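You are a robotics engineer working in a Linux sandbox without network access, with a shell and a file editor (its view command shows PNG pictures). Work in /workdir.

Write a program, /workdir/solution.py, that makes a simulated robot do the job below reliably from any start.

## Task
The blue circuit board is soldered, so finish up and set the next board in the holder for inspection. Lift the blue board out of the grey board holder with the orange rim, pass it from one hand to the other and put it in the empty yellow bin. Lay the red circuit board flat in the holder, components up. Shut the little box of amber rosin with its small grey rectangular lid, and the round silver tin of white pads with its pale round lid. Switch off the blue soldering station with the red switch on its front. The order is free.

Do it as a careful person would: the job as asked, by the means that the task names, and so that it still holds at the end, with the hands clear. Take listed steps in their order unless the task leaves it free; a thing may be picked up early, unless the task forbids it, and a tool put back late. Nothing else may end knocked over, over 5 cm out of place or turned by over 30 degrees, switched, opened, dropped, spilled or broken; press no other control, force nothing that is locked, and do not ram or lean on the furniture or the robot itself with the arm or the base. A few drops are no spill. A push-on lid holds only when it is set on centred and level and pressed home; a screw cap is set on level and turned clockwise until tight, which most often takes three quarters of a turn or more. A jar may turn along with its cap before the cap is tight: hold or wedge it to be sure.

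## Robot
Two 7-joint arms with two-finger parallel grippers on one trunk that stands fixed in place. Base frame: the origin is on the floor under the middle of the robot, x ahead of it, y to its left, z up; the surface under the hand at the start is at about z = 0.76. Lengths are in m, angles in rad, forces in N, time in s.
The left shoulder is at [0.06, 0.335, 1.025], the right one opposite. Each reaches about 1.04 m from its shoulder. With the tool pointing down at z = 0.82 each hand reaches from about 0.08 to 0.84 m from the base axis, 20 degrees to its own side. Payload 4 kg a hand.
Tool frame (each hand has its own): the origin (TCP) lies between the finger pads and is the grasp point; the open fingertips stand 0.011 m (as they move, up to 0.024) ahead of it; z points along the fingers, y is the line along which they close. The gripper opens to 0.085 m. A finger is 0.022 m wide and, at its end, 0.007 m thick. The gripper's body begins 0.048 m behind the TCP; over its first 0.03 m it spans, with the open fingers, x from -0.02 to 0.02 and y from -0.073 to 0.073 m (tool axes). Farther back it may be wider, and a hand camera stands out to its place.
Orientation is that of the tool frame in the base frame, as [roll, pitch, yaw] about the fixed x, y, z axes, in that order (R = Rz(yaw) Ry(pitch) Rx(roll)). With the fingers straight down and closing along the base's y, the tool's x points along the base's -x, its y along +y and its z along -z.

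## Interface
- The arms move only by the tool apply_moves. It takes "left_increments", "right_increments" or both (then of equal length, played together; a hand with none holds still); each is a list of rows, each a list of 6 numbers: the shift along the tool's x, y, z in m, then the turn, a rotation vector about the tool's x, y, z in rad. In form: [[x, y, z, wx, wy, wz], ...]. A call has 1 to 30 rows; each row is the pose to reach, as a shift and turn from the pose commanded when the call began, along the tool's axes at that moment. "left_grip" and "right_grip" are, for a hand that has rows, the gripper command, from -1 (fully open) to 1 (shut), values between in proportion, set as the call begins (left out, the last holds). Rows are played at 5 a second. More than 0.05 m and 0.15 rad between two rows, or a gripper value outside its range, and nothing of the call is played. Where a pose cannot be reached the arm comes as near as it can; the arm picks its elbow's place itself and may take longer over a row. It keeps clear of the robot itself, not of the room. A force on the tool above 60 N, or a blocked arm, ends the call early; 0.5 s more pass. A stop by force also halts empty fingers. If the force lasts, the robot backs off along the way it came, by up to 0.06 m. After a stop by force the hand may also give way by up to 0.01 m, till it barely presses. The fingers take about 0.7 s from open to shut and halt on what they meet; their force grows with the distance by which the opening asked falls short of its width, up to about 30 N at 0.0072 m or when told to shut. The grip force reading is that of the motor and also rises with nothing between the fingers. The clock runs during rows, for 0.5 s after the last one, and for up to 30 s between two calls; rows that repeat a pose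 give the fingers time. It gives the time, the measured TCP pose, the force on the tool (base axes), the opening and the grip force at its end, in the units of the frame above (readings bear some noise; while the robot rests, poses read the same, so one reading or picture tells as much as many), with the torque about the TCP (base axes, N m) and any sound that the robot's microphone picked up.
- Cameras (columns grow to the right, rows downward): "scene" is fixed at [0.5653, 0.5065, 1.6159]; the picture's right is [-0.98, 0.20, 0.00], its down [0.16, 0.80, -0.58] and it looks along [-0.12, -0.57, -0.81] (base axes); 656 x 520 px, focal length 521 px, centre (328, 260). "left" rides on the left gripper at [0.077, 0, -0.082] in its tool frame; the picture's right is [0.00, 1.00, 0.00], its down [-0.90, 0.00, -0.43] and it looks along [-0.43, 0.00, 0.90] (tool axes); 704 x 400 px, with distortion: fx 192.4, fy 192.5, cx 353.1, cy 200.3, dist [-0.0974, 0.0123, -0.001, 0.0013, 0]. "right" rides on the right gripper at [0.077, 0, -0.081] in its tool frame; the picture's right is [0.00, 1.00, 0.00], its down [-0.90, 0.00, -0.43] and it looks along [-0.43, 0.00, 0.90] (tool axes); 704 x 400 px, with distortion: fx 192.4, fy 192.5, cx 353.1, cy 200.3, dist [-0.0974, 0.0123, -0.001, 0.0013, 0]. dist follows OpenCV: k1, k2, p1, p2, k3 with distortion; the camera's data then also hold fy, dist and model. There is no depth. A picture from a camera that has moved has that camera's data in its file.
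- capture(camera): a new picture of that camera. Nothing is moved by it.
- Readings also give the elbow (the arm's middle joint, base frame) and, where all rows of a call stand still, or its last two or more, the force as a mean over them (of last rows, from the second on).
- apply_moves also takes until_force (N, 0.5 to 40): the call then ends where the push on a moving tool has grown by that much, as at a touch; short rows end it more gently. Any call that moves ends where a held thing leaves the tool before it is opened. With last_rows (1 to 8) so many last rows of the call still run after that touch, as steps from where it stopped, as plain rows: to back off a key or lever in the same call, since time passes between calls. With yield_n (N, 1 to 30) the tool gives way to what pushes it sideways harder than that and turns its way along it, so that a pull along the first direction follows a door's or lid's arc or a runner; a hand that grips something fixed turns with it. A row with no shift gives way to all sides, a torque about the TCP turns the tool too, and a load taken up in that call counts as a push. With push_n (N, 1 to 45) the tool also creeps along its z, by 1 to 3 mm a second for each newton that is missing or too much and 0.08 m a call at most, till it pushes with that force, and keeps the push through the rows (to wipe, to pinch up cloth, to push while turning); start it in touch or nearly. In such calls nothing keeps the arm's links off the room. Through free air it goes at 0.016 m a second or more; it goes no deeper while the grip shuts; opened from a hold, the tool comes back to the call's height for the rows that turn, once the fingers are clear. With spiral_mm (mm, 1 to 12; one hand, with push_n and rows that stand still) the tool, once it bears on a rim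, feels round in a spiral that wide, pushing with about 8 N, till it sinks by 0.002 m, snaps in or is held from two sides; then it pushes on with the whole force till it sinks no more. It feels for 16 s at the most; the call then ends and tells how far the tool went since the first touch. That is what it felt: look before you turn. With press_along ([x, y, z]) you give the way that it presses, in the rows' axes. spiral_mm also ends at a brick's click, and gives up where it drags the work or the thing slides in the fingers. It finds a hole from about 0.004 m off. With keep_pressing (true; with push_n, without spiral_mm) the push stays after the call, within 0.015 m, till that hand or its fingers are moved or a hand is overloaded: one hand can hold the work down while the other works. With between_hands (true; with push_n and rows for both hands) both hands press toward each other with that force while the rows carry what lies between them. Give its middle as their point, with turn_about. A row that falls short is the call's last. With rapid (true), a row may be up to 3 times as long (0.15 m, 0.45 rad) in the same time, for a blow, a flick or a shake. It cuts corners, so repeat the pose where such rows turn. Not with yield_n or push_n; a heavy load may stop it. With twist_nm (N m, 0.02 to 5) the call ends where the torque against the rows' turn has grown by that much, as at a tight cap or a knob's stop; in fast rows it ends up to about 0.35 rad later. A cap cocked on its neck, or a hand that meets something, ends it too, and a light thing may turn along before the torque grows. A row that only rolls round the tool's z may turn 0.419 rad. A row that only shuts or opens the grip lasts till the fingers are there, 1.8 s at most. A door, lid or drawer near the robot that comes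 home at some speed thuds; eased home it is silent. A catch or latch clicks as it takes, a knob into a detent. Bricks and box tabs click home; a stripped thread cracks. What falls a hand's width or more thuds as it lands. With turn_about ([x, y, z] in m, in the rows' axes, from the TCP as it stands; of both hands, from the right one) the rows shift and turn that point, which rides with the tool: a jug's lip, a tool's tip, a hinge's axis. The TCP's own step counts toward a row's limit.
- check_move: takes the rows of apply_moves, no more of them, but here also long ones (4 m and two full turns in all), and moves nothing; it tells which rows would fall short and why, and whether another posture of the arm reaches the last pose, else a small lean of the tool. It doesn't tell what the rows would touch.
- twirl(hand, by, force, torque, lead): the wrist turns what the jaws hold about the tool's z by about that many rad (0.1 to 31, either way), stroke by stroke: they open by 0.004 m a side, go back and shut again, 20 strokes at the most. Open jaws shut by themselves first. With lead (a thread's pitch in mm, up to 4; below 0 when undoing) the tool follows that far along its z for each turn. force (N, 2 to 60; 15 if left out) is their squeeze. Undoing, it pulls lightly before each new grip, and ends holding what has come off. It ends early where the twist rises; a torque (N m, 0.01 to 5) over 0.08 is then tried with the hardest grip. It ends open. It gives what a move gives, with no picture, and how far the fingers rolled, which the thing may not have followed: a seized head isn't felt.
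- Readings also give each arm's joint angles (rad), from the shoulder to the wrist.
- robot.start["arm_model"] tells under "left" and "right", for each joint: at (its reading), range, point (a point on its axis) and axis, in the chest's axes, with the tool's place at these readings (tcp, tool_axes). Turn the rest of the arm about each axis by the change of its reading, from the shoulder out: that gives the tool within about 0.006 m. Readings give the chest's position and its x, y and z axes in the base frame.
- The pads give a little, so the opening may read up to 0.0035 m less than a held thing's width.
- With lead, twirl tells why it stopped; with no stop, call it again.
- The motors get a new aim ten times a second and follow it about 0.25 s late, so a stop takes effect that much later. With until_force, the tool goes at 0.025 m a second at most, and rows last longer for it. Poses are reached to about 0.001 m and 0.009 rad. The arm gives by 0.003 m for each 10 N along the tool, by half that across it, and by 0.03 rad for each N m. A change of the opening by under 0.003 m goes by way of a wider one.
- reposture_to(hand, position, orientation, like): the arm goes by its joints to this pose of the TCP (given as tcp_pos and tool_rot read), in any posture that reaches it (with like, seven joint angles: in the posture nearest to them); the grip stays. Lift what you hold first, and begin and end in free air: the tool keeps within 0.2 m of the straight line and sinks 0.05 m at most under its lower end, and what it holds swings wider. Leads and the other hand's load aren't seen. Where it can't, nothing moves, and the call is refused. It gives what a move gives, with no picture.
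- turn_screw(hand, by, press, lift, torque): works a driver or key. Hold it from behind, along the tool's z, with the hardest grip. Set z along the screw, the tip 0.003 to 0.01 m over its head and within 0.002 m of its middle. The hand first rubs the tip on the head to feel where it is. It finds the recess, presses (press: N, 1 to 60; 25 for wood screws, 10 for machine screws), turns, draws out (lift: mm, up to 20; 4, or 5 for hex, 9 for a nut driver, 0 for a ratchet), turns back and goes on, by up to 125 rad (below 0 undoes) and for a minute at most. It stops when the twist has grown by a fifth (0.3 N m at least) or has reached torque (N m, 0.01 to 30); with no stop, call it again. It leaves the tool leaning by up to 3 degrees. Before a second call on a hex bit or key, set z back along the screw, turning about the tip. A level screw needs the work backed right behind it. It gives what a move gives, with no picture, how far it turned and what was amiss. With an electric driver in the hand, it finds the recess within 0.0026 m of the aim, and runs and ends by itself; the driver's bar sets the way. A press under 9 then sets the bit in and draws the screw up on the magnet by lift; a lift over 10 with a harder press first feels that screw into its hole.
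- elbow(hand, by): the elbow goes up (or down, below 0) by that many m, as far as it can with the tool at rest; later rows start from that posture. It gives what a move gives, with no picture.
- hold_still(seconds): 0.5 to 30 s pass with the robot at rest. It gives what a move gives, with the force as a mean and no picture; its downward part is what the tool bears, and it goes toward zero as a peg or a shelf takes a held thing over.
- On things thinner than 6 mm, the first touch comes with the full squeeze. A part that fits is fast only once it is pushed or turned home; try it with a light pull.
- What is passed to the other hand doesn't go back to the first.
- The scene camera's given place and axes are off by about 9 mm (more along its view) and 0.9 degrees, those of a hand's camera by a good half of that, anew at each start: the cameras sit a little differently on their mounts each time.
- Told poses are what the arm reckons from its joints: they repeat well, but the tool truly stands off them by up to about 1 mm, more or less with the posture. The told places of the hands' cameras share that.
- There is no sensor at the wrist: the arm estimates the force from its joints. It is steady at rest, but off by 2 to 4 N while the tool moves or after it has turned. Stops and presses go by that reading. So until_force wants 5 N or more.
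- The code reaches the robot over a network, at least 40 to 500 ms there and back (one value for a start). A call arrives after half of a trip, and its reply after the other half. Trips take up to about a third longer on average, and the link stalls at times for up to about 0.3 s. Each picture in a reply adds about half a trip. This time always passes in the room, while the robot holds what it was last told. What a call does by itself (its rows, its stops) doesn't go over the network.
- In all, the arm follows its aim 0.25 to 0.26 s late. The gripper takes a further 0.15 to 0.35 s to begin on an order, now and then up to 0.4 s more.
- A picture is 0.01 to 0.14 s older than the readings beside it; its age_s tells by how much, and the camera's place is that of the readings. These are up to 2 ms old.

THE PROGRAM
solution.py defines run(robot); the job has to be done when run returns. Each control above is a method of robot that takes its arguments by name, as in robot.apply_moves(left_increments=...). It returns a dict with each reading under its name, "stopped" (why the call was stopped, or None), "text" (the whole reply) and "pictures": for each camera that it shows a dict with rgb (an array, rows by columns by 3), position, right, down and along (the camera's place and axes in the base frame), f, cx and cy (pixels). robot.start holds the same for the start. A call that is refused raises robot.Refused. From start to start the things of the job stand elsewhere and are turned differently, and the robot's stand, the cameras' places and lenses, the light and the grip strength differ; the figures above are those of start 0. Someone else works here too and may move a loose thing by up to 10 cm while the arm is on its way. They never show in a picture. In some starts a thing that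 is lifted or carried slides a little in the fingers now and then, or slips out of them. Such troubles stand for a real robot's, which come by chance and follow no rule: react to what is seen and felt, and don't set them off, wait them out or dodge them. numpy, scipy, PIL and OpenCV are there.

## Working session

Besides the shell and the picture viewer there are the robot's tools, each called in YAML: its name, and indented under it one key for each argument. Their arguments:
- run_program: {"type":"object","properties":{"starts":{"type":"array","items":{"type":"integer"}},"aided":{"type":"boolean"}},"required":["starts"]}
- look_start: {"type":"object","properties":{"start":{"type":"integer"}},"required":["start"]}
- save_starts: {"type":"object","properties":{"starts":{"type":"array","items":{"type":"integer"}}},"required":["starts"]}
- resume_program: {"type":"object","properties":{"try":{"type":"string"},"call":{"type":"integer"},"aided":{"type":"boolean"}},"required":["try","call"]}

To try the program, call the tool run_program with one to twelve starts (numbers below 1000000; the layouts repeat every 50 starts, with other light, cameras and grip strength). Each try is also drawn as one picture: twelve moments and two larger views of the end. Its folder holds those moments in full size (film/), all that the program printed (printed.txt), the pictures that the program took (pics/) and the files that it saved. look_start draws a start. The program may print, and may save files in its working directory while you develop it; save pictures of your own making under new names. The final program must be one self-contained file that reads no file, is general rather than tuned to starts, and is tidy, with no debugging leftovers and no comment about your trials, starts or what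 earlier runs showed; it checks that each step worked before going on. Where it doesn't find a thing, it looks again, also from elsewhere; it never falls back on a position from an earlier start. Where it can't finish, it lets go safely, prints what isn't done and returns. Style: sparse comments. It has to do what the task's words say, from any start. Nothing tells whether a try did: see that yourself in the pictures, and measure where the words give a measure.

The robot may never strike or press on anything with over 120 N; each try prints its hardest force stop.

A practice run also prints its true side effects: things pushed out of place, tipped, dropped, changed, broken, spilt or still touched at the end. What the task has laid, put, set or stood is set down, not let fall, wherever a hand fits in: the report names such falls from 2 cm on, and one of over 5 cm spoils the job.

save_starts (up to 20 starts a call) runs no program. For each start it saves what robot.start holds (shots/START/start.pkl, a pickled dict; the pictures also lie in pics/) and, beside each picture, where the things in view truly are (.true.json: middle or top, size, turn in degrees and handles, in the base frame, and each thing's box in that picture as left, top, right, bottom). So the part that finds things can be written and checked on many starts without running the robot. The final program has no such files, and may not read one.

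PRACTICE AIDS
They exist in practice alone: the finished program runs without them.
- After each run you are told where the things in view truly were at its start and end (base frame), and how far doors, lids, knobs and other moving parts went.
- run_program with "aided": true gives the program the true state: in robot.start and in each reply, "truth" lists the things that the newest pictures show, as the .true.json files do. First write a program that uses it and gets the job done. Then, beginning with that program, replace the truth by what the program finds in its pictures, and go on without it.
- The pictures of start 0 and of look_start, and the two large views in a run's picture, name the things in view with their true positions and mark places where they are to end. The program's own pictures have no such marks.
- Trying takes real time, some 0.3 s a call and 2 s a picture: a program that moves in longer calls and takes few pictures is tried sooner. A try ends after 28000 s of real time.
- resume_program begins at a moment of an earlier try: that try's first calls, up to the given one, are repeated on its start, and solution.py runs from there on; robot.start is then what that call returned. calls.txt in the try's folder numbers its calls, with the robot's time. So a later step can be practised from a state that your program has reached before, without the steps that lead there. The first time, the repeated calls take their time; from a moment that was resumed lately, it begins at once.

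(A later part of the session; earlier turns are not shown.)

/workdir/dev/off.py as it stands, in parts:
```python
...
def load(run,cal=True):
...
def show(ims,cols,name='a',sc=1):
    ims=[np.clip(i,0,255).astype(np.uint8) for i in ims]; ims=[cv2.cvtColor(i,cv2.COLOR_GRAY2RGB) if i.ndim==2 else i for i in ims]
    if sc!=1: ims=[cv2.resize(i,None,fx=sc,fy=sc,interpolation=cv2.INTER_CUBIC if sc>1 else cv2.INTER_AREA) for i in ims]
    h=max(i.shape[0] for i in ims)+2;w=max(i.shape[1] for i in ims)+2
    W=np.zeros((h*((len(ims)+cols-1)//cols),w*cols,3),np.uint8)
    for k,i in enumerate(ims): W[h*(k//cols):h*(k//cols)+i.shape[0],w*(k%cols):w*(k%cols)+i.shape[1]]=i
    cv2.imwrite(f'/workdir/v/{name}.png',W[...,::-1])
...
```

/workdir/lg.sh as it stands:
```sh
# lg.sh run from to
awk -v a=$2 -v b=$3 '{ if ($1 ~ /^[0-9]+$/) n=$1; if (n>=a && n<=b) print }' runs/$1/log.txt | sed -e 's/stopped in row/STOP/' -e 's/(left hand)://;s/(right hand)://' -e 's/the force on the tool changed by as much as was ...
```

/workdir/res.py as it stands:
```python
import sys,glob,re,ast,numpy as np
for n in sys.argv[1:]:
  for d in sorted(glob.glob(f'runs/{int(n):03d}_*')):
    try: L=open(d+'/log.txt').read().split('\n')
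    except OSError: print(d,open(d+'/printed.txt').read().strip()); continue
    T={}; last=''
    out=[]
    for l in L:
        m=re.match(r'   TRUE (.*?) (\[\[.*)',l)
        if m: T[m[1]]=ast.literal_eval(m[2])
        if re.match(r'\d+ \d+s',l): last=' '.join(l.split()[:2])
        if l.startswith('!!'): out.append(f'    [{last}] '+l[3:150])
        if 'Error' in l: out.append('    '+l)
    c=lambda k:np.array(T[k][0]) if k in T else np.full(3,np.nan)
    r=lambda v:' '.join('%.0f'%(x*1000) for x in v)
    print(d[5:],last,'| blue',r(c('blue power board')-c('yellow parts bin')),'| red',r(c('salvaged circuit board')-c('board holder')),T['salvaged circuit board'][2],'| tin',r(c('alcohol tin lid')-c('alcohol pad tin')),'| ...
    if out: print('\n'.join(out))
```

run_program:
  starts: [26,12]
  aided: true

```text
start 26: the program ran to its end; ended at 322 s after 170 calls; force stops 0; side effects: none; picture: runs/018_start26/film.png
truly, at the start (base frame, m): blue power board middle [0.58, 0.07, 0.779], turned -90.0 degrees; yellow parts bin middle [0.434, 0.314, 0.79], turned -179.0 degrees; salvaged circuit board middle [0.452, -0.096, 0.765], turned -22.0 degrees; board holder bed top [0.58, 0.07, 0.774], turned -90.0 degrees; rosin box middle [0.814, -0.239, 0.766], turned -34.0 degrees; alcohol pad tin middle [0.303, -0.037, 0.771], turned -107.0 degrees; soldering station switch middle [0.743, 0.084, 0.803], turned to 12.0 degrees (shut -12.0, open 12.0); battery lock slider middle [0.309, -0.231, 0.791], slid to 0.0 (shut 0.0, open 0.003); laptop fan wheel middle [0.349, -0.254, 0.785], turned to 0.0 degrees (shut 0.0, open 360.0); drive caddy middle [0.466, -0.294, 0.785], turned -96.0 degrees; alcohol tin lid middle [0.32, 0.07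, 0.761], turned -90.0 degrees; dust brush middle [0.524, 0.008, 0.765], turned 90.0 degrees; board holder middle [0.58, 0.07, 0.77], turned -90.0 degrees; card reader middle [0.526, -0.19, 0.764], turned 77.0 degrees; iron cord middle [0.62, 0.195, 0.771]; rechargeable cell middle [0.578, 0.281, 0.767], turned -113.0 degrees
truly, at the end (base frame, m): blue power board middle [0.58, 0.07, 0.779], turned -90.0 degrees; yellow parts bin middle [0.434, 0.314, 0.79], turned -179.0 degrees; salvaged circuit board middle [0.452, -0.096, 0.765], turned -22.0 degrees; board holder bed top [0.58, 0.07, 0.774], turned -90.0 degrees; rosin box middle [0.696, -0.25, 0.766], turned 1.0 degrees; alcohol pad tin middle [0.303, -0.037, 0.771], turned -107.0 degrees; soldering station switch middle [0.743, 0.084, 0.803], turned to 12.0 degrees (shut -12.0, open 12.0); memory module middle [0.354, -0.391, 0.786], turned -96.0 degrees; laptop middle [0.383, -0.384, 0.78], turned -96.0 degrees; memory module middle [0.344, -0.39, 0.782], turned -96.0 degrees; solder reel middle [0.45, 0.463, 0.793], turned -90.0 degrees; pad plus key middle [0.37, 0.55, 0.778], slid to -0.0 (shut 0.0, open 0.003); pad minus key middle [0.399, 0.55, 0.778], slid to -0.0 (shut 0.0, open 0.003); pad enter key middle [0.332, 0.55, 0.777], slid to -0.0 (shut 0.0, open 0.003); laptop lid middle [0.384, -0.384, 0.764], turned to -0.0 degrees (shut 0.0, open 130.0); pad zero key middle [0.322, 0.598, 0.776], slid to -0.0 (shut 0.0, open 0.003)
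truly, parts that move: soldering station switch turns from -12 (shut) to 12 (open) degrees: 12 at the start, 12 to 12 on the way, 12 at the end; battery lock slider slides from 0 (shut) to 3 (open) mm: 0 at the start, 0 to 0 on the way, 0 at the end; laptop fan wheel turns from 0 (shut) to 360 (open) degrees: 0 at the start, 0 to 0 on the way, 0 at the end; laptop lid turns from 0 (shut) to 130 (open) degrees: -0 at the start, -0 to -0 on the way, -0 at the end; mouse main button slides from 0 (shut) to 1 (open) mm: -0 at the start, -0 to -0 on the way, -0 at the end; mouse wheel turns from 0 (shut) to 360 (open) degrees: 0 at the start, 0 to 0 on the way, 0 at the end; mouse menu button slides from 0 (shut) to 1 (open) mm: -0 at the start, -0 to -0 on the way, -0 at the end; pad plus key slides from 0 (shut) to 3 (open) mm: -0 at the start, -0 to -0 on the way, -0 at the end

start 12: the program ran to its end; ended at 441 s after 187 calls; force stops 0; side effects: screwdriver was pushed out of place; picture: runs/018_start12/film.png
truly, at the start (base frame, m): blue power board middle [0.53, 0.12, 0.779], turned -90.0 degrees; yellow parts bin middle [0.271, 0.319, 0.79], turned -29.0 degrees; salvaged circuit board middle [0.388, -0.047, 0.765], turned 127.0 degrees; board holder bed top [0.53, 0.12, 0.774], turned -90.0 degrees; rosin box middle [0.814, -0.181, 0.766], turned 102.0 degrees; alcohol pad tin middle [0.265, 0.041, 0.771], turned 48.0 degrees; soldering station switch middle [0.693, 0.134, 0.803], turned to 12.0 degrees (shut -12.0, open 12.0); drive caddy middle [0.416, -0.244, 0.785], turned -96.0 degrees; ashtray collar middle [0.67, -0.311, 0.847], turned -102.0 degrees; monitor panel middle [0.746, -0.343, 0.95], turned to -0.0 degrees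 (shut 0.0, open 15.0); rosin box lid middle [0.54, -0.23, 0.762], turned -90.0 degrees; card reader middle [0.476, -0.14, 0.764], turned 77.0 degrees; soldering iron middle [0.656, 0.29, 0.803], turned -90.0 degrees; rechargeable cell middle [0.528, 0.331, 0.767], turned -113.0 degrees; rechargeable cell middle [0.516, 0.364, 0.767], turned -82.0 degrees; iron cord middle [0.57, 0.245, 0.771]
truly, at the end (base frame, m): blue power board middle [0.53, 0.12, 0.779], turned -90.0 degrees; yellow parts bin middle [0.271, 0.319, 0.79], turned -29.0 degrees; salvaged circuit board middle [0.388, -0.047, 0.765], turned 127.0 degrees; board holder bed top [0.53, 0.12, 0.774], turned -90.0 degrees; rosin box middle [0.814, -0.181, 0.766], turned 102.0 degrees; alcohol pad tin middle [0.265, 0.041, 0.771], turned 48.0 degrees; soldering station switch middle [0.693, 0.134, 0.803], turned to 12.0 degrees (shut -12.0, open 12.0); solder reel middle [0.4, 0.513, 0.793], turned -90.0 degrees; laptop middle [0.333, -0.334, 0.78], turned -96.0 degrees; mouse main button middle [0.492, -0.449, 0.779], slid to -0.0 (shut 0.0, open 0.001); memory module middle [0.304, -0.341, 0.786], turned -96.0 degrees; memory module middle [0.294, -0.34, 0.782], turned -96.0 degrees; computer mouse middle [0.499, -0.478, 0.774], turned -102.0 degrees; mouse menu button middle [0.517, -0.454, 0.779], slid to -0.0 (shut 0.0, open 0.001); laptop lid middle [0.334, -0.334, 0.764], turned to -0.0 degrees (shut 0.0, open 130.0); blue memory bundle middle [0.506, -0.589, 0.785], turned -114.0 degrees
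truly, parts that move: soldering station switch turns from -12 (shut) to 12 (open) degrees: 12 at the start, 12 to 12 on the way, 12 at the end; monitor panel turns from 0 (shut) to 15 (open) degrees: -0 at the start, -0 to -0 on the way, -0 at the end; mouse main button slides from 0 (shut) to 1 (open) mm: -0 at the start, -0 to -0 on the way, -0 at the end; laptop lid turns from 0 (shut) to 130 (open) degrees: -0 at the start, -0 to -0 on the way, -0 at the end; mouse menu button slides from 0 (shut) to 1 (open) mm: -0 at the start, -0 to -0 on the way, -0 at the end; pad minus key slides from 0 (shut) to 3 (open) mm: -0 at the start, -0 to -0 on the way, -0 at the end; pad plus key slides from 0 (shut) to 3 (open) mm: -0 at the start, -0 to -0 on the way, -0 at the end; laptop fan wheel turns from 0 (shut) to 360 (open) degrees: 0 at the start, 0 to 0 on the way, 0 at the end
```

```bash
cd /workdir && python3 res.py 18; sh lg.sh 018_start26 78 130 150 | grep -v "reposture<swing"; echo; sh lg.sh 018_start12 88 150 170 | grep -v "reposture<swing"
```

```text
018_start12 187 441s | blue 259 -199 -11 | red -142 -167 -5 0 | tin 5 79 -10 | rosin -274 -49 -4 | sw 12.0
    [115 283s] shut the rosin box: there is no free way over the bench
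    [128 312s] shut the rosin box: the fingers missed the screwdriver
    [141 340s] shut the rosin box: the fingers missed the screwdriver
    [154 367s] shut the rosin box: the fingers missed the screwdriver
    [167 394s] shut the rosin box: the fingers missed the screwdriver
    [180 422s] shut the rosin box: the fingers missed the screwdriver
    [180 422s] NOT DONE: shut the rosin box
018_start26 170 322s | blue 146 -244 -11 | red -128 -166 -5 0 | tin 17 107 -10 | rosin 0 0 9 | sw 12.0
83 164s r grip<peer<shut_rosin 379.9 -449.7 1020.0 | 3.14 -0.00 1.64 F -2.3 -1.3 1.7 w 18.0 q -0.4 0.1 0.0 1.8 -0.0 1.2 2.0
89 179s r move<travel<glide<peer 620.1 -204.1 808.8 | -3.14 -1.15 -0.08 F -1.4 -2.9 -0.4 w 18.0 q 1.1 1.3 0.9 2.3 -0.2 -0.9 -1.0
90 182s r glide<peer<shut_rosin 650.1 -206.0 809.4 | -3.14 -1.15 -0.08 F -1.5 -2.0 0.7 w 18.0 q 1.1 1.3 0.9 2.2 -0.1 -0.9 -1.0
91 183s r move<glide<peer<shut_rosin 649.6 -206.0 809.2 | -3.14 -1.15 -0.08 F -1.1 -2.4 -0.5 w 18.0 q 1.1 1.3 0.9 2.2 -0.1 -0.9 -1.0
92 PIC right look<look_past_load<peer<shut_rosin
93 189s r glide<peer<shut_rosin 666.7 -117.7 809.5 | -3.14 -1.15 -0.08 F -2.5 -3.1 0.0 w 18.0 q 1.3 1.3 0.9 2.0 -0.3 -0.5 -0.9
94 190s r move<glide<peer<shut_rosin 667.0 -117.8 809.5 | -3.14 -1.15 -0.08 F -1.8 -3.0 0.1 w 18.0 q 1.2 1.3 0.9 2.0 -0.3 -0.6 -0.9
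95 PIC right look<look_past_load<peer<shut_rosin
  ## rec rosin box 813.8 -241.9 760.2 yaw 145.6 tilt 0.0 ERR -0.2 -2.9 0.7 yaw -0.4 truetilt 0 shares [0.98]
96 193s r glide<peer<shut_rosin 667.0 -117.8 809.4 | -3.14 -1.15 -0.08 F -1.3 -2.7 0.7 w 18.0 q 1.2 1.3 0.9 2.0 -0.3 -0.6 -0.9
97 194s r move<glide<peer<shut_rosin 667.0 -117.8 809.4 | -3.14 -1.15 -0.08 F -1.3 -2.1 0.6 w 18.0 q 1.2 1.3 0.9 2.0 -0.3 -0.6 -0.9
98 201s r glide<scoop<fetch_rosin<shut_rosin 707.4 -208.3 811.9 | 3.14 -0.95 -0.30 F -1.2 -2.4 2.1 w 18.0 q 1.0 1.1 0.9 1.9 -0.1 -0.2 -0.9
99 202s r move<glide<scoop<fetch_rosin 707.1 -208.3 812.4 | 3.14 -0.95 -0.30 F -1.1 -2.5 1.1 w 18.0 q 1.0 1.1 0.9 1.9 -0.1 -0.2 -0.9
100 204s r grip<scoop<fetch_rosin<shut_rosin 707.1 -208.3 812.4 | 3.14 -0.95 -0.30 F -1.3 -2.2 1.8 w 38.9 q 1.0 1.1 0.9 1.9 -0.1 -0.2 -0.9
101 PIC right look<look_past_load<scoop<fetch_rosin<shut_rosin
  ## rec rosin box 813.4 -241.1 760.0 yaw 147.1 tilt 0.0 ERR -0.6 -2.1 0.5 yaw 1.1 truetilt 0 shares [1.0, 0.74]
102 208s r glide<scoop<fetch_rosin<shut_rosin 747.2 -214.8 812.3 | 3.14 -0.95 -0.37 F -1.6 -2.3 1.4 w 38.9 q 0.9 1.2 0.9 1.7 -0.2 -0.1 -0.9
103 209s r move<glide<scoop<fetch_rosin 747.2 -214.8 812.3 | 3.14 -0.95 -0.37 F -1.3 -2.4 1.5 w 38.9 q 0.9 1.2 0.9 1.7 -0.2 -0.1 -0.9
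104 211s r grip<scoop<fetch_rosin<shut_rosin 747.2 -214.8 812.4 | 3.14 -0.95 -0.37 F -1.2 -2.6 1.4 w 36.0 q 0.9 1.2 0.9 1.7 -0.2 -0.1 -0.9
105 PIC right look<look_past_load<scoop<fetch_rosin<shut_rosin
  ## rec rosin box 812.1 -241.1 760.0 yaw 144.5 tilt 0.0 ERR -1.9 -2.1 0.5 yaw -1.5 truetilt 0 shares [1.0]
106 213s r grip<scoop<fetch_rosin<shut_rosin 747.2 -214.8 812.4 | 3.14 -0.95 -0.37 F -1.3 -2.0 1.2 w 38.9 q 0.9 1.2 0.9 1.7 -0.2 -0.1 -0.9
107 217s r glide<scoop<fetch_rosin<shut_rosin 791.6 -234.1 789.1 | -3.14 -0.95 -0.33 F -0.9 -2.3 1.5 w 38.9 q 0.8 1.2 0.8 1.6 -0.1 -0.1 -0.9
108 218s r move<glide<scoop<fetch_rosin 791.4 -234.1 789.6 | -3.14 -0.95 -0.33 F -1.0 -2.3 1.8 w 38.9 q 0.8 1.2 0.8 1.6 -0.1 -0.1 -0.9
109 220s r feel<scoop<fetch_rosin<shut_rosin 799.2 -237.5 784.5 | -3.14 -0.95 -0.33 F 0.1 -0.9 -1.3 w 38.9 q 0.8 1.2 0.8 1.6 -0.1 -0.1 -0.9
110 221s r grip<scoop<fetch_rosin<shut_rosin 799.3 -237.3 784.5 | 3.13 -0.95 -0.31 F 0.3 -0.7 -1.6 w 16.8 q 0.8 1.2 0.8 1.6 -0.1 -0.1 -0.9
111 223s r move<scoop<fetch_rosin<shut_rosin 788.0 -232.7 792.6 | 3.13 -0.95 -0.31 F -0.5 -1.1 0.0 w 16.8 q 0.8 1.2 0.8 1.6 -0.1 -0.1 -0.9
112 228s r glide<lay_down<fetch_rosin<shut_rosin 676.2 -253.1 792.6 | 3.14 -0.95 0.00 F 0.5 1.0 0.9 w 16.8 q 0.7 1.0 0.7 2.1 0.2 -0.8 -0.8
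113 230s r move<glide<lay_down<fetch_rosin 676.3 -253.3 793.0 | 3.14 -0.95 0.00 F -0.4 0.2 -0.4 w 16.8 q 0.7 1.0 0.7 2.1 0.2 -0.8 -0.8
114 232s r feel<lay_down<fetch_rosin<shut_rosin 676.5 -253.3 784.8 | 3.14 -0.95 0.00 F 0.0 0.3 3.5 w 16.8 q 0.7 1.1 0.7 2.1 0.2 -0.8 -0.8
115 234s r grip<let_go<lay_down<fetch_rosin 676.4 -253.1 783.8 | 3.14 -0.95 0.00 F 0.0 -0.2 0.9 w 27.6 q 0.7 1.1 0.7 2.1 0.2 -0.8 -0.8
116 236s r let_go<lay_down<fetch_rosin<shut_rosin 676.1 -252.8 813.7 | 3.14 -0.95 0.00 F 1.7 -0.3 -0.4 w 27.6 q 0.7 1.0 0.7 2.1 0.2 -0.8 -0.8
117 237s r rise<travel<inspect<locate 676.4 -253.0 891.0 | 3.14 -0.95 0.00 F -0.3 0.8 -0.4 w 27.6 q 0.7 0.8 0.8 2.1 0.3 -0.6 -0.8
118 239s r move<swing<travel<inspect 647.3 -252.5 890.9 | -3.14 -0.64 0.00 F 0.7 -0.2 -0.2 w 27.6 q 0.3 0.5 0.1 1.9 0.7 0.1 -0.9
119 240s r move<swing<travel<inspect 618.0 -252.4 890.2 | 3.14 -0.32 -0.00 F -0.1 0.9 0.8 w 27.6 q -0.1 0.6 -0.4 1.7 0.5 0.6 -0.6
121 244s r move<travel<inspect<locate 588.9 -252.2 890.3 | 3.14 0.00 -0.01 F 0.4 -0.8 2.4 w 85.2 q 0.1 0.7 0.0 1.4 0.0 1.1 -0.1
122 PIC right look<look_past_load<inspect<locate<pick
124 247s r move<travel<inspect<locate 588.7 -312.0 890.3 | 3.14 0.00 -0.01 F 0.2 0.5 2.7 w 85.2 q 0.0 0.7 0.0 1.4 0.0 1.0 -0.0
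125 PIC right look<look_past_load<inspect<locate<pick
  ## rec rosin lid 588.5 -281.9 760.1 yaw 89.9 tilt 0.0 ERR -1.5 -1.9 0.1 yaw -0.1 truetilt 0 shares [1.0, 0.52, 0.69, 0.39, 0.61]
127 250s r move<travel<pick<shut 588.5 -282.1 813.8 | 3.14 0.00 -0.01 F 1.8 0.4 2.7 w 44.4 q 0.1 0.8 0.0 1.5 0.0 0.9 -0.1
128 PIC right look<pick<shut<shut_rosin
  ## fit:pick rosin lid 588.4 -282.3 760.2 yaw 90.2 tilt 0.0 ERR -1.6 -2.3 0.2 yaw 0.2 truetilt 0 shares [1.0]
  ## fit:pick rosin lid 588.6 -282.1 760.3 yaw 90.0 tilt 0.0 ERR -1.4 -2.1 0.3 yaw -0.0 truetilt 0 shares [1.0]
129 252s r move<settle<pick<shut 588.2 -281.9 792.6 | 3.14 0.00 -0.01 F 0.7 -0.9 2.9 w 44.4 q 0.1 0.8 0.0 1.5 0.0 0.8 -0.1
130 254s r feel<pick<shut<shut_rosin 587.9 -282.0 782.0 | 3.14 0.00 -0.01 F -1.6 -1.3 -0.2 w 44.4 q 0.1 0.8 0.0 1.5 0.0 0.8 -0.1 STOP 8  touch

90 217s r move<travel<glide<peer 567.8 -150.5 808.4 | 3.14 -1.15 -0.08 F 0.2 -0.8 -0.5 w 18.4 q 1.5 1.4 1.0 2.3 -0.2 -0.7 -1.3
91 220s r glide<peer<shut_rosin 597.7 -153.4 809.0 | 3.14 -1.15 -0.08 F 0.1 -0.1 -2.0 w 18.4 q 1.4 1.4 1.0 2.3 -0.1 -0.7 -1.2
92 222s r move<glide<peer<shut_rosin 597.5 -153.5 809.1 | -3.14 -1.15 -0.08 F 0.5 -0.5 -2.1 w 18.4 q 1.4 1.4 1.0 2.3 -0.1 -0.7 -1.2
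93 PIC right look<look_past_load<peer<shut_rosin
94 228s r glide<peer<shut_rosin 615.3 -64.3 809.5 | 3.14 -1.15 -0.08 F 1.9 -1.5 -2.7 w 18.4 q 1.5 1.4 1.1 2.0 -0.2 -0.4 -1.2
95 229s r move<glide<peer<shut_rosin 615.0 -64.2 808.8 | -3.14 -1.15 -0.08 F 2.2 -1.7 -2.8 w 18.4 q 1.5 1.4 1.1 2.0 -0.2 -0.4 -1.2
96 PIC right look<look_past_load<peer<shut_rosin
  ## rec rosin box 812.4 -180.6 760.0 yaw 101.8 tilt 0.0 ERR -1.6 0.4 0.5 yaw -0.2 truetilt 0 shares [1.0, 0.54, 0.31]
97 234s r glide<peer<shut_rosin 615.0 -64.2 808.8 | -3.14 -1.15 -0.08 F 2.6 -1.8 -3.1 w 18.4 q 1.5 1.4 1.1 2.0 -0.2 -0.4 -1.2
98 235s r move<glide<peer<shut_rosin 615.0 -64.2 808.8 | -3.14 -1.15 -0.08 F 2.6 -1.6 -3.0 w 18.4 q 1.5 1.4 1.1 2.0 -0.2 -0.4 -1.2
99 243s r glide<scoop<borrow_driver<fetch_rosin 609.0 -54.3 809.1 | 3.14 -1.15 1.37 F 1.4 -2.0 -3.1 w 18.4 q 0.6 1.4 1.1 1.7 0.9 -2.0 -0.7
100 245s r glide<scoop<borrow_driver<fetch_rosin 609.3 -53.6 809.6 | 3.13 -1.15 1.43 F 1.7 -1.8 -2.5 w 18.4 q 0.6 1.4 1.1 1.6 1.0 -2.0 -0.7
101 247s r move<glide<scoop<borrow_driver 609.3 -53.6 809.5 | 3.13 -1.15 1.43 F 1.4 -1.9 -2.3 w 18.4 q 0.6 1.4 1.1 1.6 1.0 -2.0 -0.7
102 249s r grip<scoop<borrow_driver<fetch_rosin 609.3 -53.6 809.5 | 3.13 -1.15 1.43 F 1.6 -1.8 -2.5 w 30.4 q 0.6 1.4 1.1 1.6 1.0 -2.0 -0.7
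103 PIC right look<look_past_load<scoop<borrow_driver<fetch_rosin
  ## rec screwdriver 627.7 82.6 759.9 yaw 82.1 tilt 0.0 ERR -5.3 -27.4 -0.1 yaw 0.1 truetilt 0 shares [0.73, 0.94, 0.05]
104 254s r glide<scoop<borrow_driver<fetch_rosin 614.6 -11.8 809.5 | 3.14 -1.15 1.44 F 3.6 -1.8 -1.8 w 30.4 q 0.6 1.3 1.0 1.6 1.0 -1.8 -0.7
105 255s r move<glide<scoop<borrow_driver 614.6 -12.3 809.2 | 3.14 -1.15 1.44 F 3.2 -1.3 -2.0 w 30.4 q 0.6 1.3 1.0 1.6 1.0 -1.8 -0.7
106 256s r grip<scoop<borrow_driver<fetch_rosin 614.6 -12.3 809.3 | 3.13 -1.15 1.44 F 3.7 -1.5 -2.1 w 30.4 q 0.6 1.3 1.0 1.6 1.0 -1.8 -0.7
107 PIC right look<look_past_load<scoop<borrow_driver<fetch_rosin
  ## rec screwdriver 627.7 81.7 760.0 yaw 81.7 tilt 0.0 ERR -5.3 -28.3 -0.0 yaw -0.3 truetilt 0 shares [0.86, 0.73, 0.08, 0.04, 0.27]
108 259s r grip<scoop<borrow_driver<fetch_rosin 614.6 -12.3 809.3 | 3.14 -1.15 1.44 F 3.6 -1.2 -2.4 w 30.4 q 0.6 1.3 1.0 1.6 1.0 -1.8 -0.7
109 263s r glide<scoop<borrow_driver<fetch_rosin 620.1 28.1 785.8 | 3.14 -1.15 1.43 F 3.1 -1.9 -2.8 w 30.4 q 0.6 1.3 0.8 1.5 1.0 -1.7 -0.7
110 265s r move<glide<scoop<borrow_driver 620.0 28.0 786.1 | 3.14 -1.15 1.43 F 2.9 -1.0 -3.3 w 30.4 q 0.6 1.3 0.8 1.5 1.0 -1.7 -0.7
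111 267s r feel<scoop<borrow_driver<fetch_rosin 620.8 36.4 781.1 | 3.14 -1.15 1.43 F -0.1 -0.3 0.8 w 30.4 q 0.6 1.3 0.8 1.5 1.0 -1.7 -0.7
112 269s r grip<scoop<borrow_driver<fetch_rosin 621.0 36.2 781.6 | 3.14 -1.15 1.43 F 0.2 0.3 1.2 w 18.0 q 0.6 1.3 0.8 1.5 1.0 -1.7 -0.7
113 271s r move<scoop<borrow_driver<fetch_rosin 619.4 24.2 789.7 | 3.14 -1.15 1.43 F -2.1 0.7 -1.6 w 18.0 q 0.6 1.3 0.8 1.6 1.0 -1.7 -0.7
114 280s r glide<rake<fetch_rosin<shut_rosin 665.5 -30.5 810.3 | -3.14 -1.15 0.24 F -1.8 -2.1 1.4 w 17.5 q 1.1 1.1 0.7 2.0 -0.2 -0.8 -0.7
115 283s r glide<rake<fetch_rosin<shut_rosin 697.2 -27.8 809.5 | 3.14 -1.15 -0.41 F -1.0 -2.4 1.5 w 0.0 q 1.4 1.7 1.6 1.4 -0.9 0.6 -0.9 STOP 13  the held thing left the t
!! shut the rosin box: there is no free way over the bench
116 288s r glide<scoop<borrow_driver<return_driver 604.9 -46.5 811.3 | -3.13 -1.05 -0.01 F 0.8 0.5 0.0 w 0.0 q 1.3 1.1 0.7 2.0 -0.6 -0.5 -0.5
117 290s r move<glide<scoop<borrow_driver 604.9 -46.6 811.1 | -3.13 -1.05 -0.01 F 1.0 0.5 0.2 w 0.0 q 1.3 1.1 0.7 2.0 -0.6 -0.5 -0.5
118 292s r grip<scoop<borrow_driver<return_driver 604.9 -46.6 811.2 | -3.13 -1.05 -0.01 F 1.0 0.3 0.1 w 30.0 q 1.3 1.1 0.7 2.0 -0.6 -0.5 -0.5
119 PIC right look<look_past_load<scoop<borrow_driver<return_driver
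  ## rec screwdriver 731.2 -35.5 760.0 yaw -14.4 tilt 0.0 ERR -29.8 12.5 -7.0 yaw 1.6 truetilt 60 shares [0.66, 0.67, 0.33]
120 297s r glide<scoop<borrow_driver<return_driver 637.9 -11.7 809.5 | -3.14 -1.15 -0.26 F -0.6 -1.7 1.1 w 30.0 q 1.6 1.6 1.4 1.7 -1.2 0.3 -0.5
121 299s r move<glide<scoop<borrow_driver 637.9 -11.6 809.5 | -3.14 -1.15 -0.26 F -0.9 -1.9 1.2 w 30.0 q 1.6 1.6 1.4 1.7 -1.2 0.3 -0.5
122 300s r grip<scoop<borrow_driver<return_driver 637.9 -11.6 809.5 | -3.14 -1.15 -0.26 F -0.8 -1.7 0.9 w 30.0 q 1.6 1.6 1.4 1.7 -1.2 0.3 -0.5
123 PIC right look<look_past_load<scoop<borrow_driver<return_driver
  ## rec screwdriver 736.3 -40.5 760.0 yaw -16.1 tilt 0.0 ERR -24.7 7.5 -7.0 yaw -0.1 truetilt 60 shares [0.77, 0.77, 0.34, 0.26]
124 303s r grip<scoop<borrow_driver<return_driver 637.9 -11.7 809.5 | -3.14 -1.15 -0.26 F -0.5 -1.7 0.8 w 30.0 q 1.6 1.6 1.4 1.7 -1.2 0.3 -0.5
125 307s r glide<scoop<borrow_driver<return_driver 684.6 -25.3 786.7 | -3.13 -1.15 -0.29 F -1.4 -1.9 1.8 w 30.0 q 1.5 1.7 1.4 1.6 -1.2 0.3 -0.6
126 309s r move<glide<scoop<borrow_driver 684.3 -25.5 786.8 | -3.13 -1.15 -0.29 F -0.7 -1.5 1.4 w 30.0 q 1.5 1.7 1.4 1.6 -1.2 0.3 -0.6
127 311s r feel<scoop<borrow_driver<return_driver 687.6 -26.4 786.4 | -3.14 -1.15 -0.28 F 1.4 0.3 2.9 w 30.0 q 1.5 1.7 1.4 1.6 -1.2 0.3 -0.6 STOP 4  touch
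128 312s r grip<scoop<borrow_driver<return_driver 686.7 -26.4 786.2 | -3.14 -1.15 -0.28 F 1.8 0.1 2.9 w 30.0 q 1.5 1.7 1.4 1.6 -1.2 0.3 -0.6
!! shut the rosin box: the fingers missed the screwdriver
129 317s r glide<scoop<borrow_driver<return_driver 604.7 -3.2 807.5 | -3.14 -1.15 -0.29 F 0.4 0.8 -1.5 w 30.0 q 1.7 1.7 1.5 1.7 -1.1 0.4 -0.7
130 318s r move<glide<scoop<borrow_driver 604.6 -3.2 807.5 | -3.14 -1.15 -0.29 F 0.6 0.9 -1.5 w 30.0 q 1.7 1.7 1.5 1.7 -1.1 0.4 -0.7
131 320s r grip<scoop<borrow_driver<return_driver 604.6 -3.2 807.5 | -3.14 -1.15 -0.29 F 0.7 0.7 -1.3 w 30.0 q 1.7 1.7 1.5 1.7 -1.1 0.4 -0.7
132 PIC right look<look_past_load<scoop<borrow_driver<return_driver
  ## rec screwdriver 740.0 -43.1 760.0 yaw -17.6 tilt 0.0 ERR -20.0 6.9 -7.0 yaw 0.4 truetilt 60 shares [0.72, 0.84, 0.44]
133 325s r glide<scoop<borrow_driver<return_driver 647.6 -14.1 807.5 | 3.14 -1.15 -0.30 F 1.8 1.1 -0.7 w 30.0 q 1.6 1.7 1.5 1.6 -1.1 0.4 -0.6
134 326s r move<glide<scoop<borrow_driver 647.6 -14.1 807.5 | 3.14 -1.15 -0.30 F 1.7 1.2 -0.9 w 30.0 q 1.6 1.7 1.5 1.6 -1.1 0.4 -0.6
135 328s r grip<scoop<borrow_driver<return_driver 647.6 -14.1 807.5 | 3.14 -1.15 -0.30 F 1.5 1.5 -0.9 w 30.0 q 1.6 1.7 1.5 1.6 -1.1 0.4 -0.6
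136 PIC right look<look_past_load<scoop<borrow_driver<return_driver
  ## rec screwdriver 729.8 -40.0 760.0 yaw -17.6 tilt 0.0 ERR -30.2 10.0 -7.0 yaw 0.4 truetilt 60 shares [0.78, 0.78, 0.42, 0.12, 0.07]
137 331s r grip<scoop<borrow_driver<return_driver 647.6 -14.1 807.5 | 3.14 -1.15 -0.30 F 1.3 1.4 -0.9 w 30.0 q 1.6 1.7 1.5 1.6 -1.1 0.4 -0.6
138 335s r glide<scoop<borrow_driver<return_driver 677.4 -24.1 786.0 | 3.14 -1.15 -0.30 F 0.3 0.3 4.9 w 30.0 q 1.5 1.7 1.5 1.6 -1.2 0.4 -0.6
139 336s r move<glide<scoop<borrow_driver 677.5 -24.1 786.0 | 3.14 -1.15 -0.30 F 0.2 0.1 4.7 w 30.0 q 1.5 1.7 1.5 1.6 -1.2 0.4 -0.6
140 338s r feel<scoop<borrow_driver<return_driver 679.6 -24.0 786.5 | 3.14 -1.15 -0.30 F 0.5 -1.3 1.0 w 30.0 q 1.5 1.7 1.5 1.6 -1.2 0.4 -0.6 STOP 4  touch
141 340s r grip<scoop<borrow_driver<return_driver 679.4 -23.9 786.5 | 3.14 -1.15 -0.30 F 2.0 -1.0 1.5 w 30.0 q 1.5 1.7 1.5 1.6 -1.2 0.4 -0.6
!! shut the rosin box: the fingers missed the screwdriver
142 344s r glide<scoop<borrow_driver<return_driver 599.6 0.7 806.7 | 3.14 -1.15 -0.31 F -0.3 -0.5 -1.7 w 30.0 q 1.7 1.7 1.5 1.7 -1.1 0.5 -0.7
143 346s r move<glide<scoop<borrow_driver 599.6 1.9 808.8 | -3.14 -1.15 -0.31 F -1.4 -1.1 -3.2 w 30.0 q 1.7 1.7 1.5 1.7 -1.1 0.5 -0.7
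144 347s r grip<scoop<borrow_driver<return_driver 599.5 1.8 808.8 | 3.14 -1.15 -0.31 F -1.3 -1.4 -3.5 w 30.0 q 1.7 1.7 1.5 1.7 -1.1 0.5 -0.7
145 PIC right look<look_past_load<scoop<borrow_driver<return_driver
  ## rec screwdriver 733.6 -40.4 760.0 yaw -17.9 tilt 0.0 ERR -21.4 6.6 -7.0 yaw 0.1 truetilt 60 shares [0.72, 0.89]
146 352s r glide<scoop<borrow_driver<return_driver 642.2 -10.1 809.2 | -3.14 -1.15 -0.31 F -1.2 1.3 -2.1 w 30.0 q 1.6 1.7 1.5 1.6 -1.1 0.4 -0.7
147 353s r move<glide<scoop<borrow_driver 642.1 -10.1 809.1 | 3.14 -1.15 -0.31 F -1.1 1.2 -2.1 w 30.0 q 1.6 1.7 1.5 1.6 -1.1 0.4 -0.7
148 355s r grip<scoop<borrow_driver<return_driver 642.1 -10.1 809.2 | 3.14 -1.15 -0.31 F -1.0 1.3 -1.9 w 30.0 q 1.6 1.7 1.5 1.6 -1.1 0.4 -0.7
149 PIC right look<look_past_load<scoop<borrow_driver<return_driver
  ## rec screwdriver 723.8 -37.4 760.0 yaw -17.7 tilt 0.0 ERR -31.2 9.6 -7.0 yaw 0.3 truetilt 60 shares [0.81, 0.77, 0.34, 0.25]
150 358s r grip<scoop<borrow_driver<return_driver 642.1 -10.1 809.1 | 3.14 -1.15 -0.31 F -0.8 1.0 -2.1 w 30.0 q 1.6 1.7 1.5 1.6 -1.1 0.4 -0.7
```

```bash
cd /workdir && cat > pic.py <<'E'
exec(open('/workdir/dev/off.py').read())
S={s['n']:s for s in pickle.load(open(f'/workdir/runs/{sys.argv[1]}/shots.pkl','rb'))}
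g=lambda im:255*(np.clip(im,0,255)/255)**.65
show([g(cv2.imdecode(S[int(n)]['rgb'],1)) if n[0]!='f' else cv2.resize(cv2.imread(glob.glob(f'/workdir/runs/{sys.argv[1]}/film/{int(n[1:]):02d}_*')[0])[...,::-1],(600,450)) for n in sys.argv[2:]],2,'a')
E
ls runs/018_start12/film; python3 pic.py 018_start12 107 119 f7 f8; grep "^115" runs/018_start12/log.txt; grep -c "held thing left" runs/01[2-8]*/log.txt
```

```text
00_0s.png
01_22s.png
02_39s.png
03_64s.png
04_87s.png
05_110s.png
06_133s.png
07_197s.png
08_247s.png
09_317s.png
10_373s.png
11_441s.png
115 283s r glide<rake<fetch_rosin<shut_rosin 697.2 -27.8 809.5 | 3.14 -1.15 -0.41 F -1.0 -2.4 1.5 w 0.0 q 1.4 1.7 1.6 1.4 -0.9 0.6 -0.9 stopped in row 13 (right hand): the held thing left the tool; the commanded pose is now the measured one
runs/012_start1/log.txt:0
runs/012_start19/log.txt:4
runs/012_start2/log.txt:0
runs/012_start33/log.txt:0
runs/012_start4/log.txt:2
runs/012_start8/log.txt:0
runs/013_start33/log.txt:0
runs/014_start1/log.txt:0
runs/014_start19/log.txt:2
runs/014_start33/log.txt:0
runs/015_start26/log.txt:0
runs/016_start30/log.txt:0
runs/017_start21/log.txt:0
runs/017_start30/log.txt:0
runs/018_start12/log.txt:1
runs/018_start26/log.txt:0
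```

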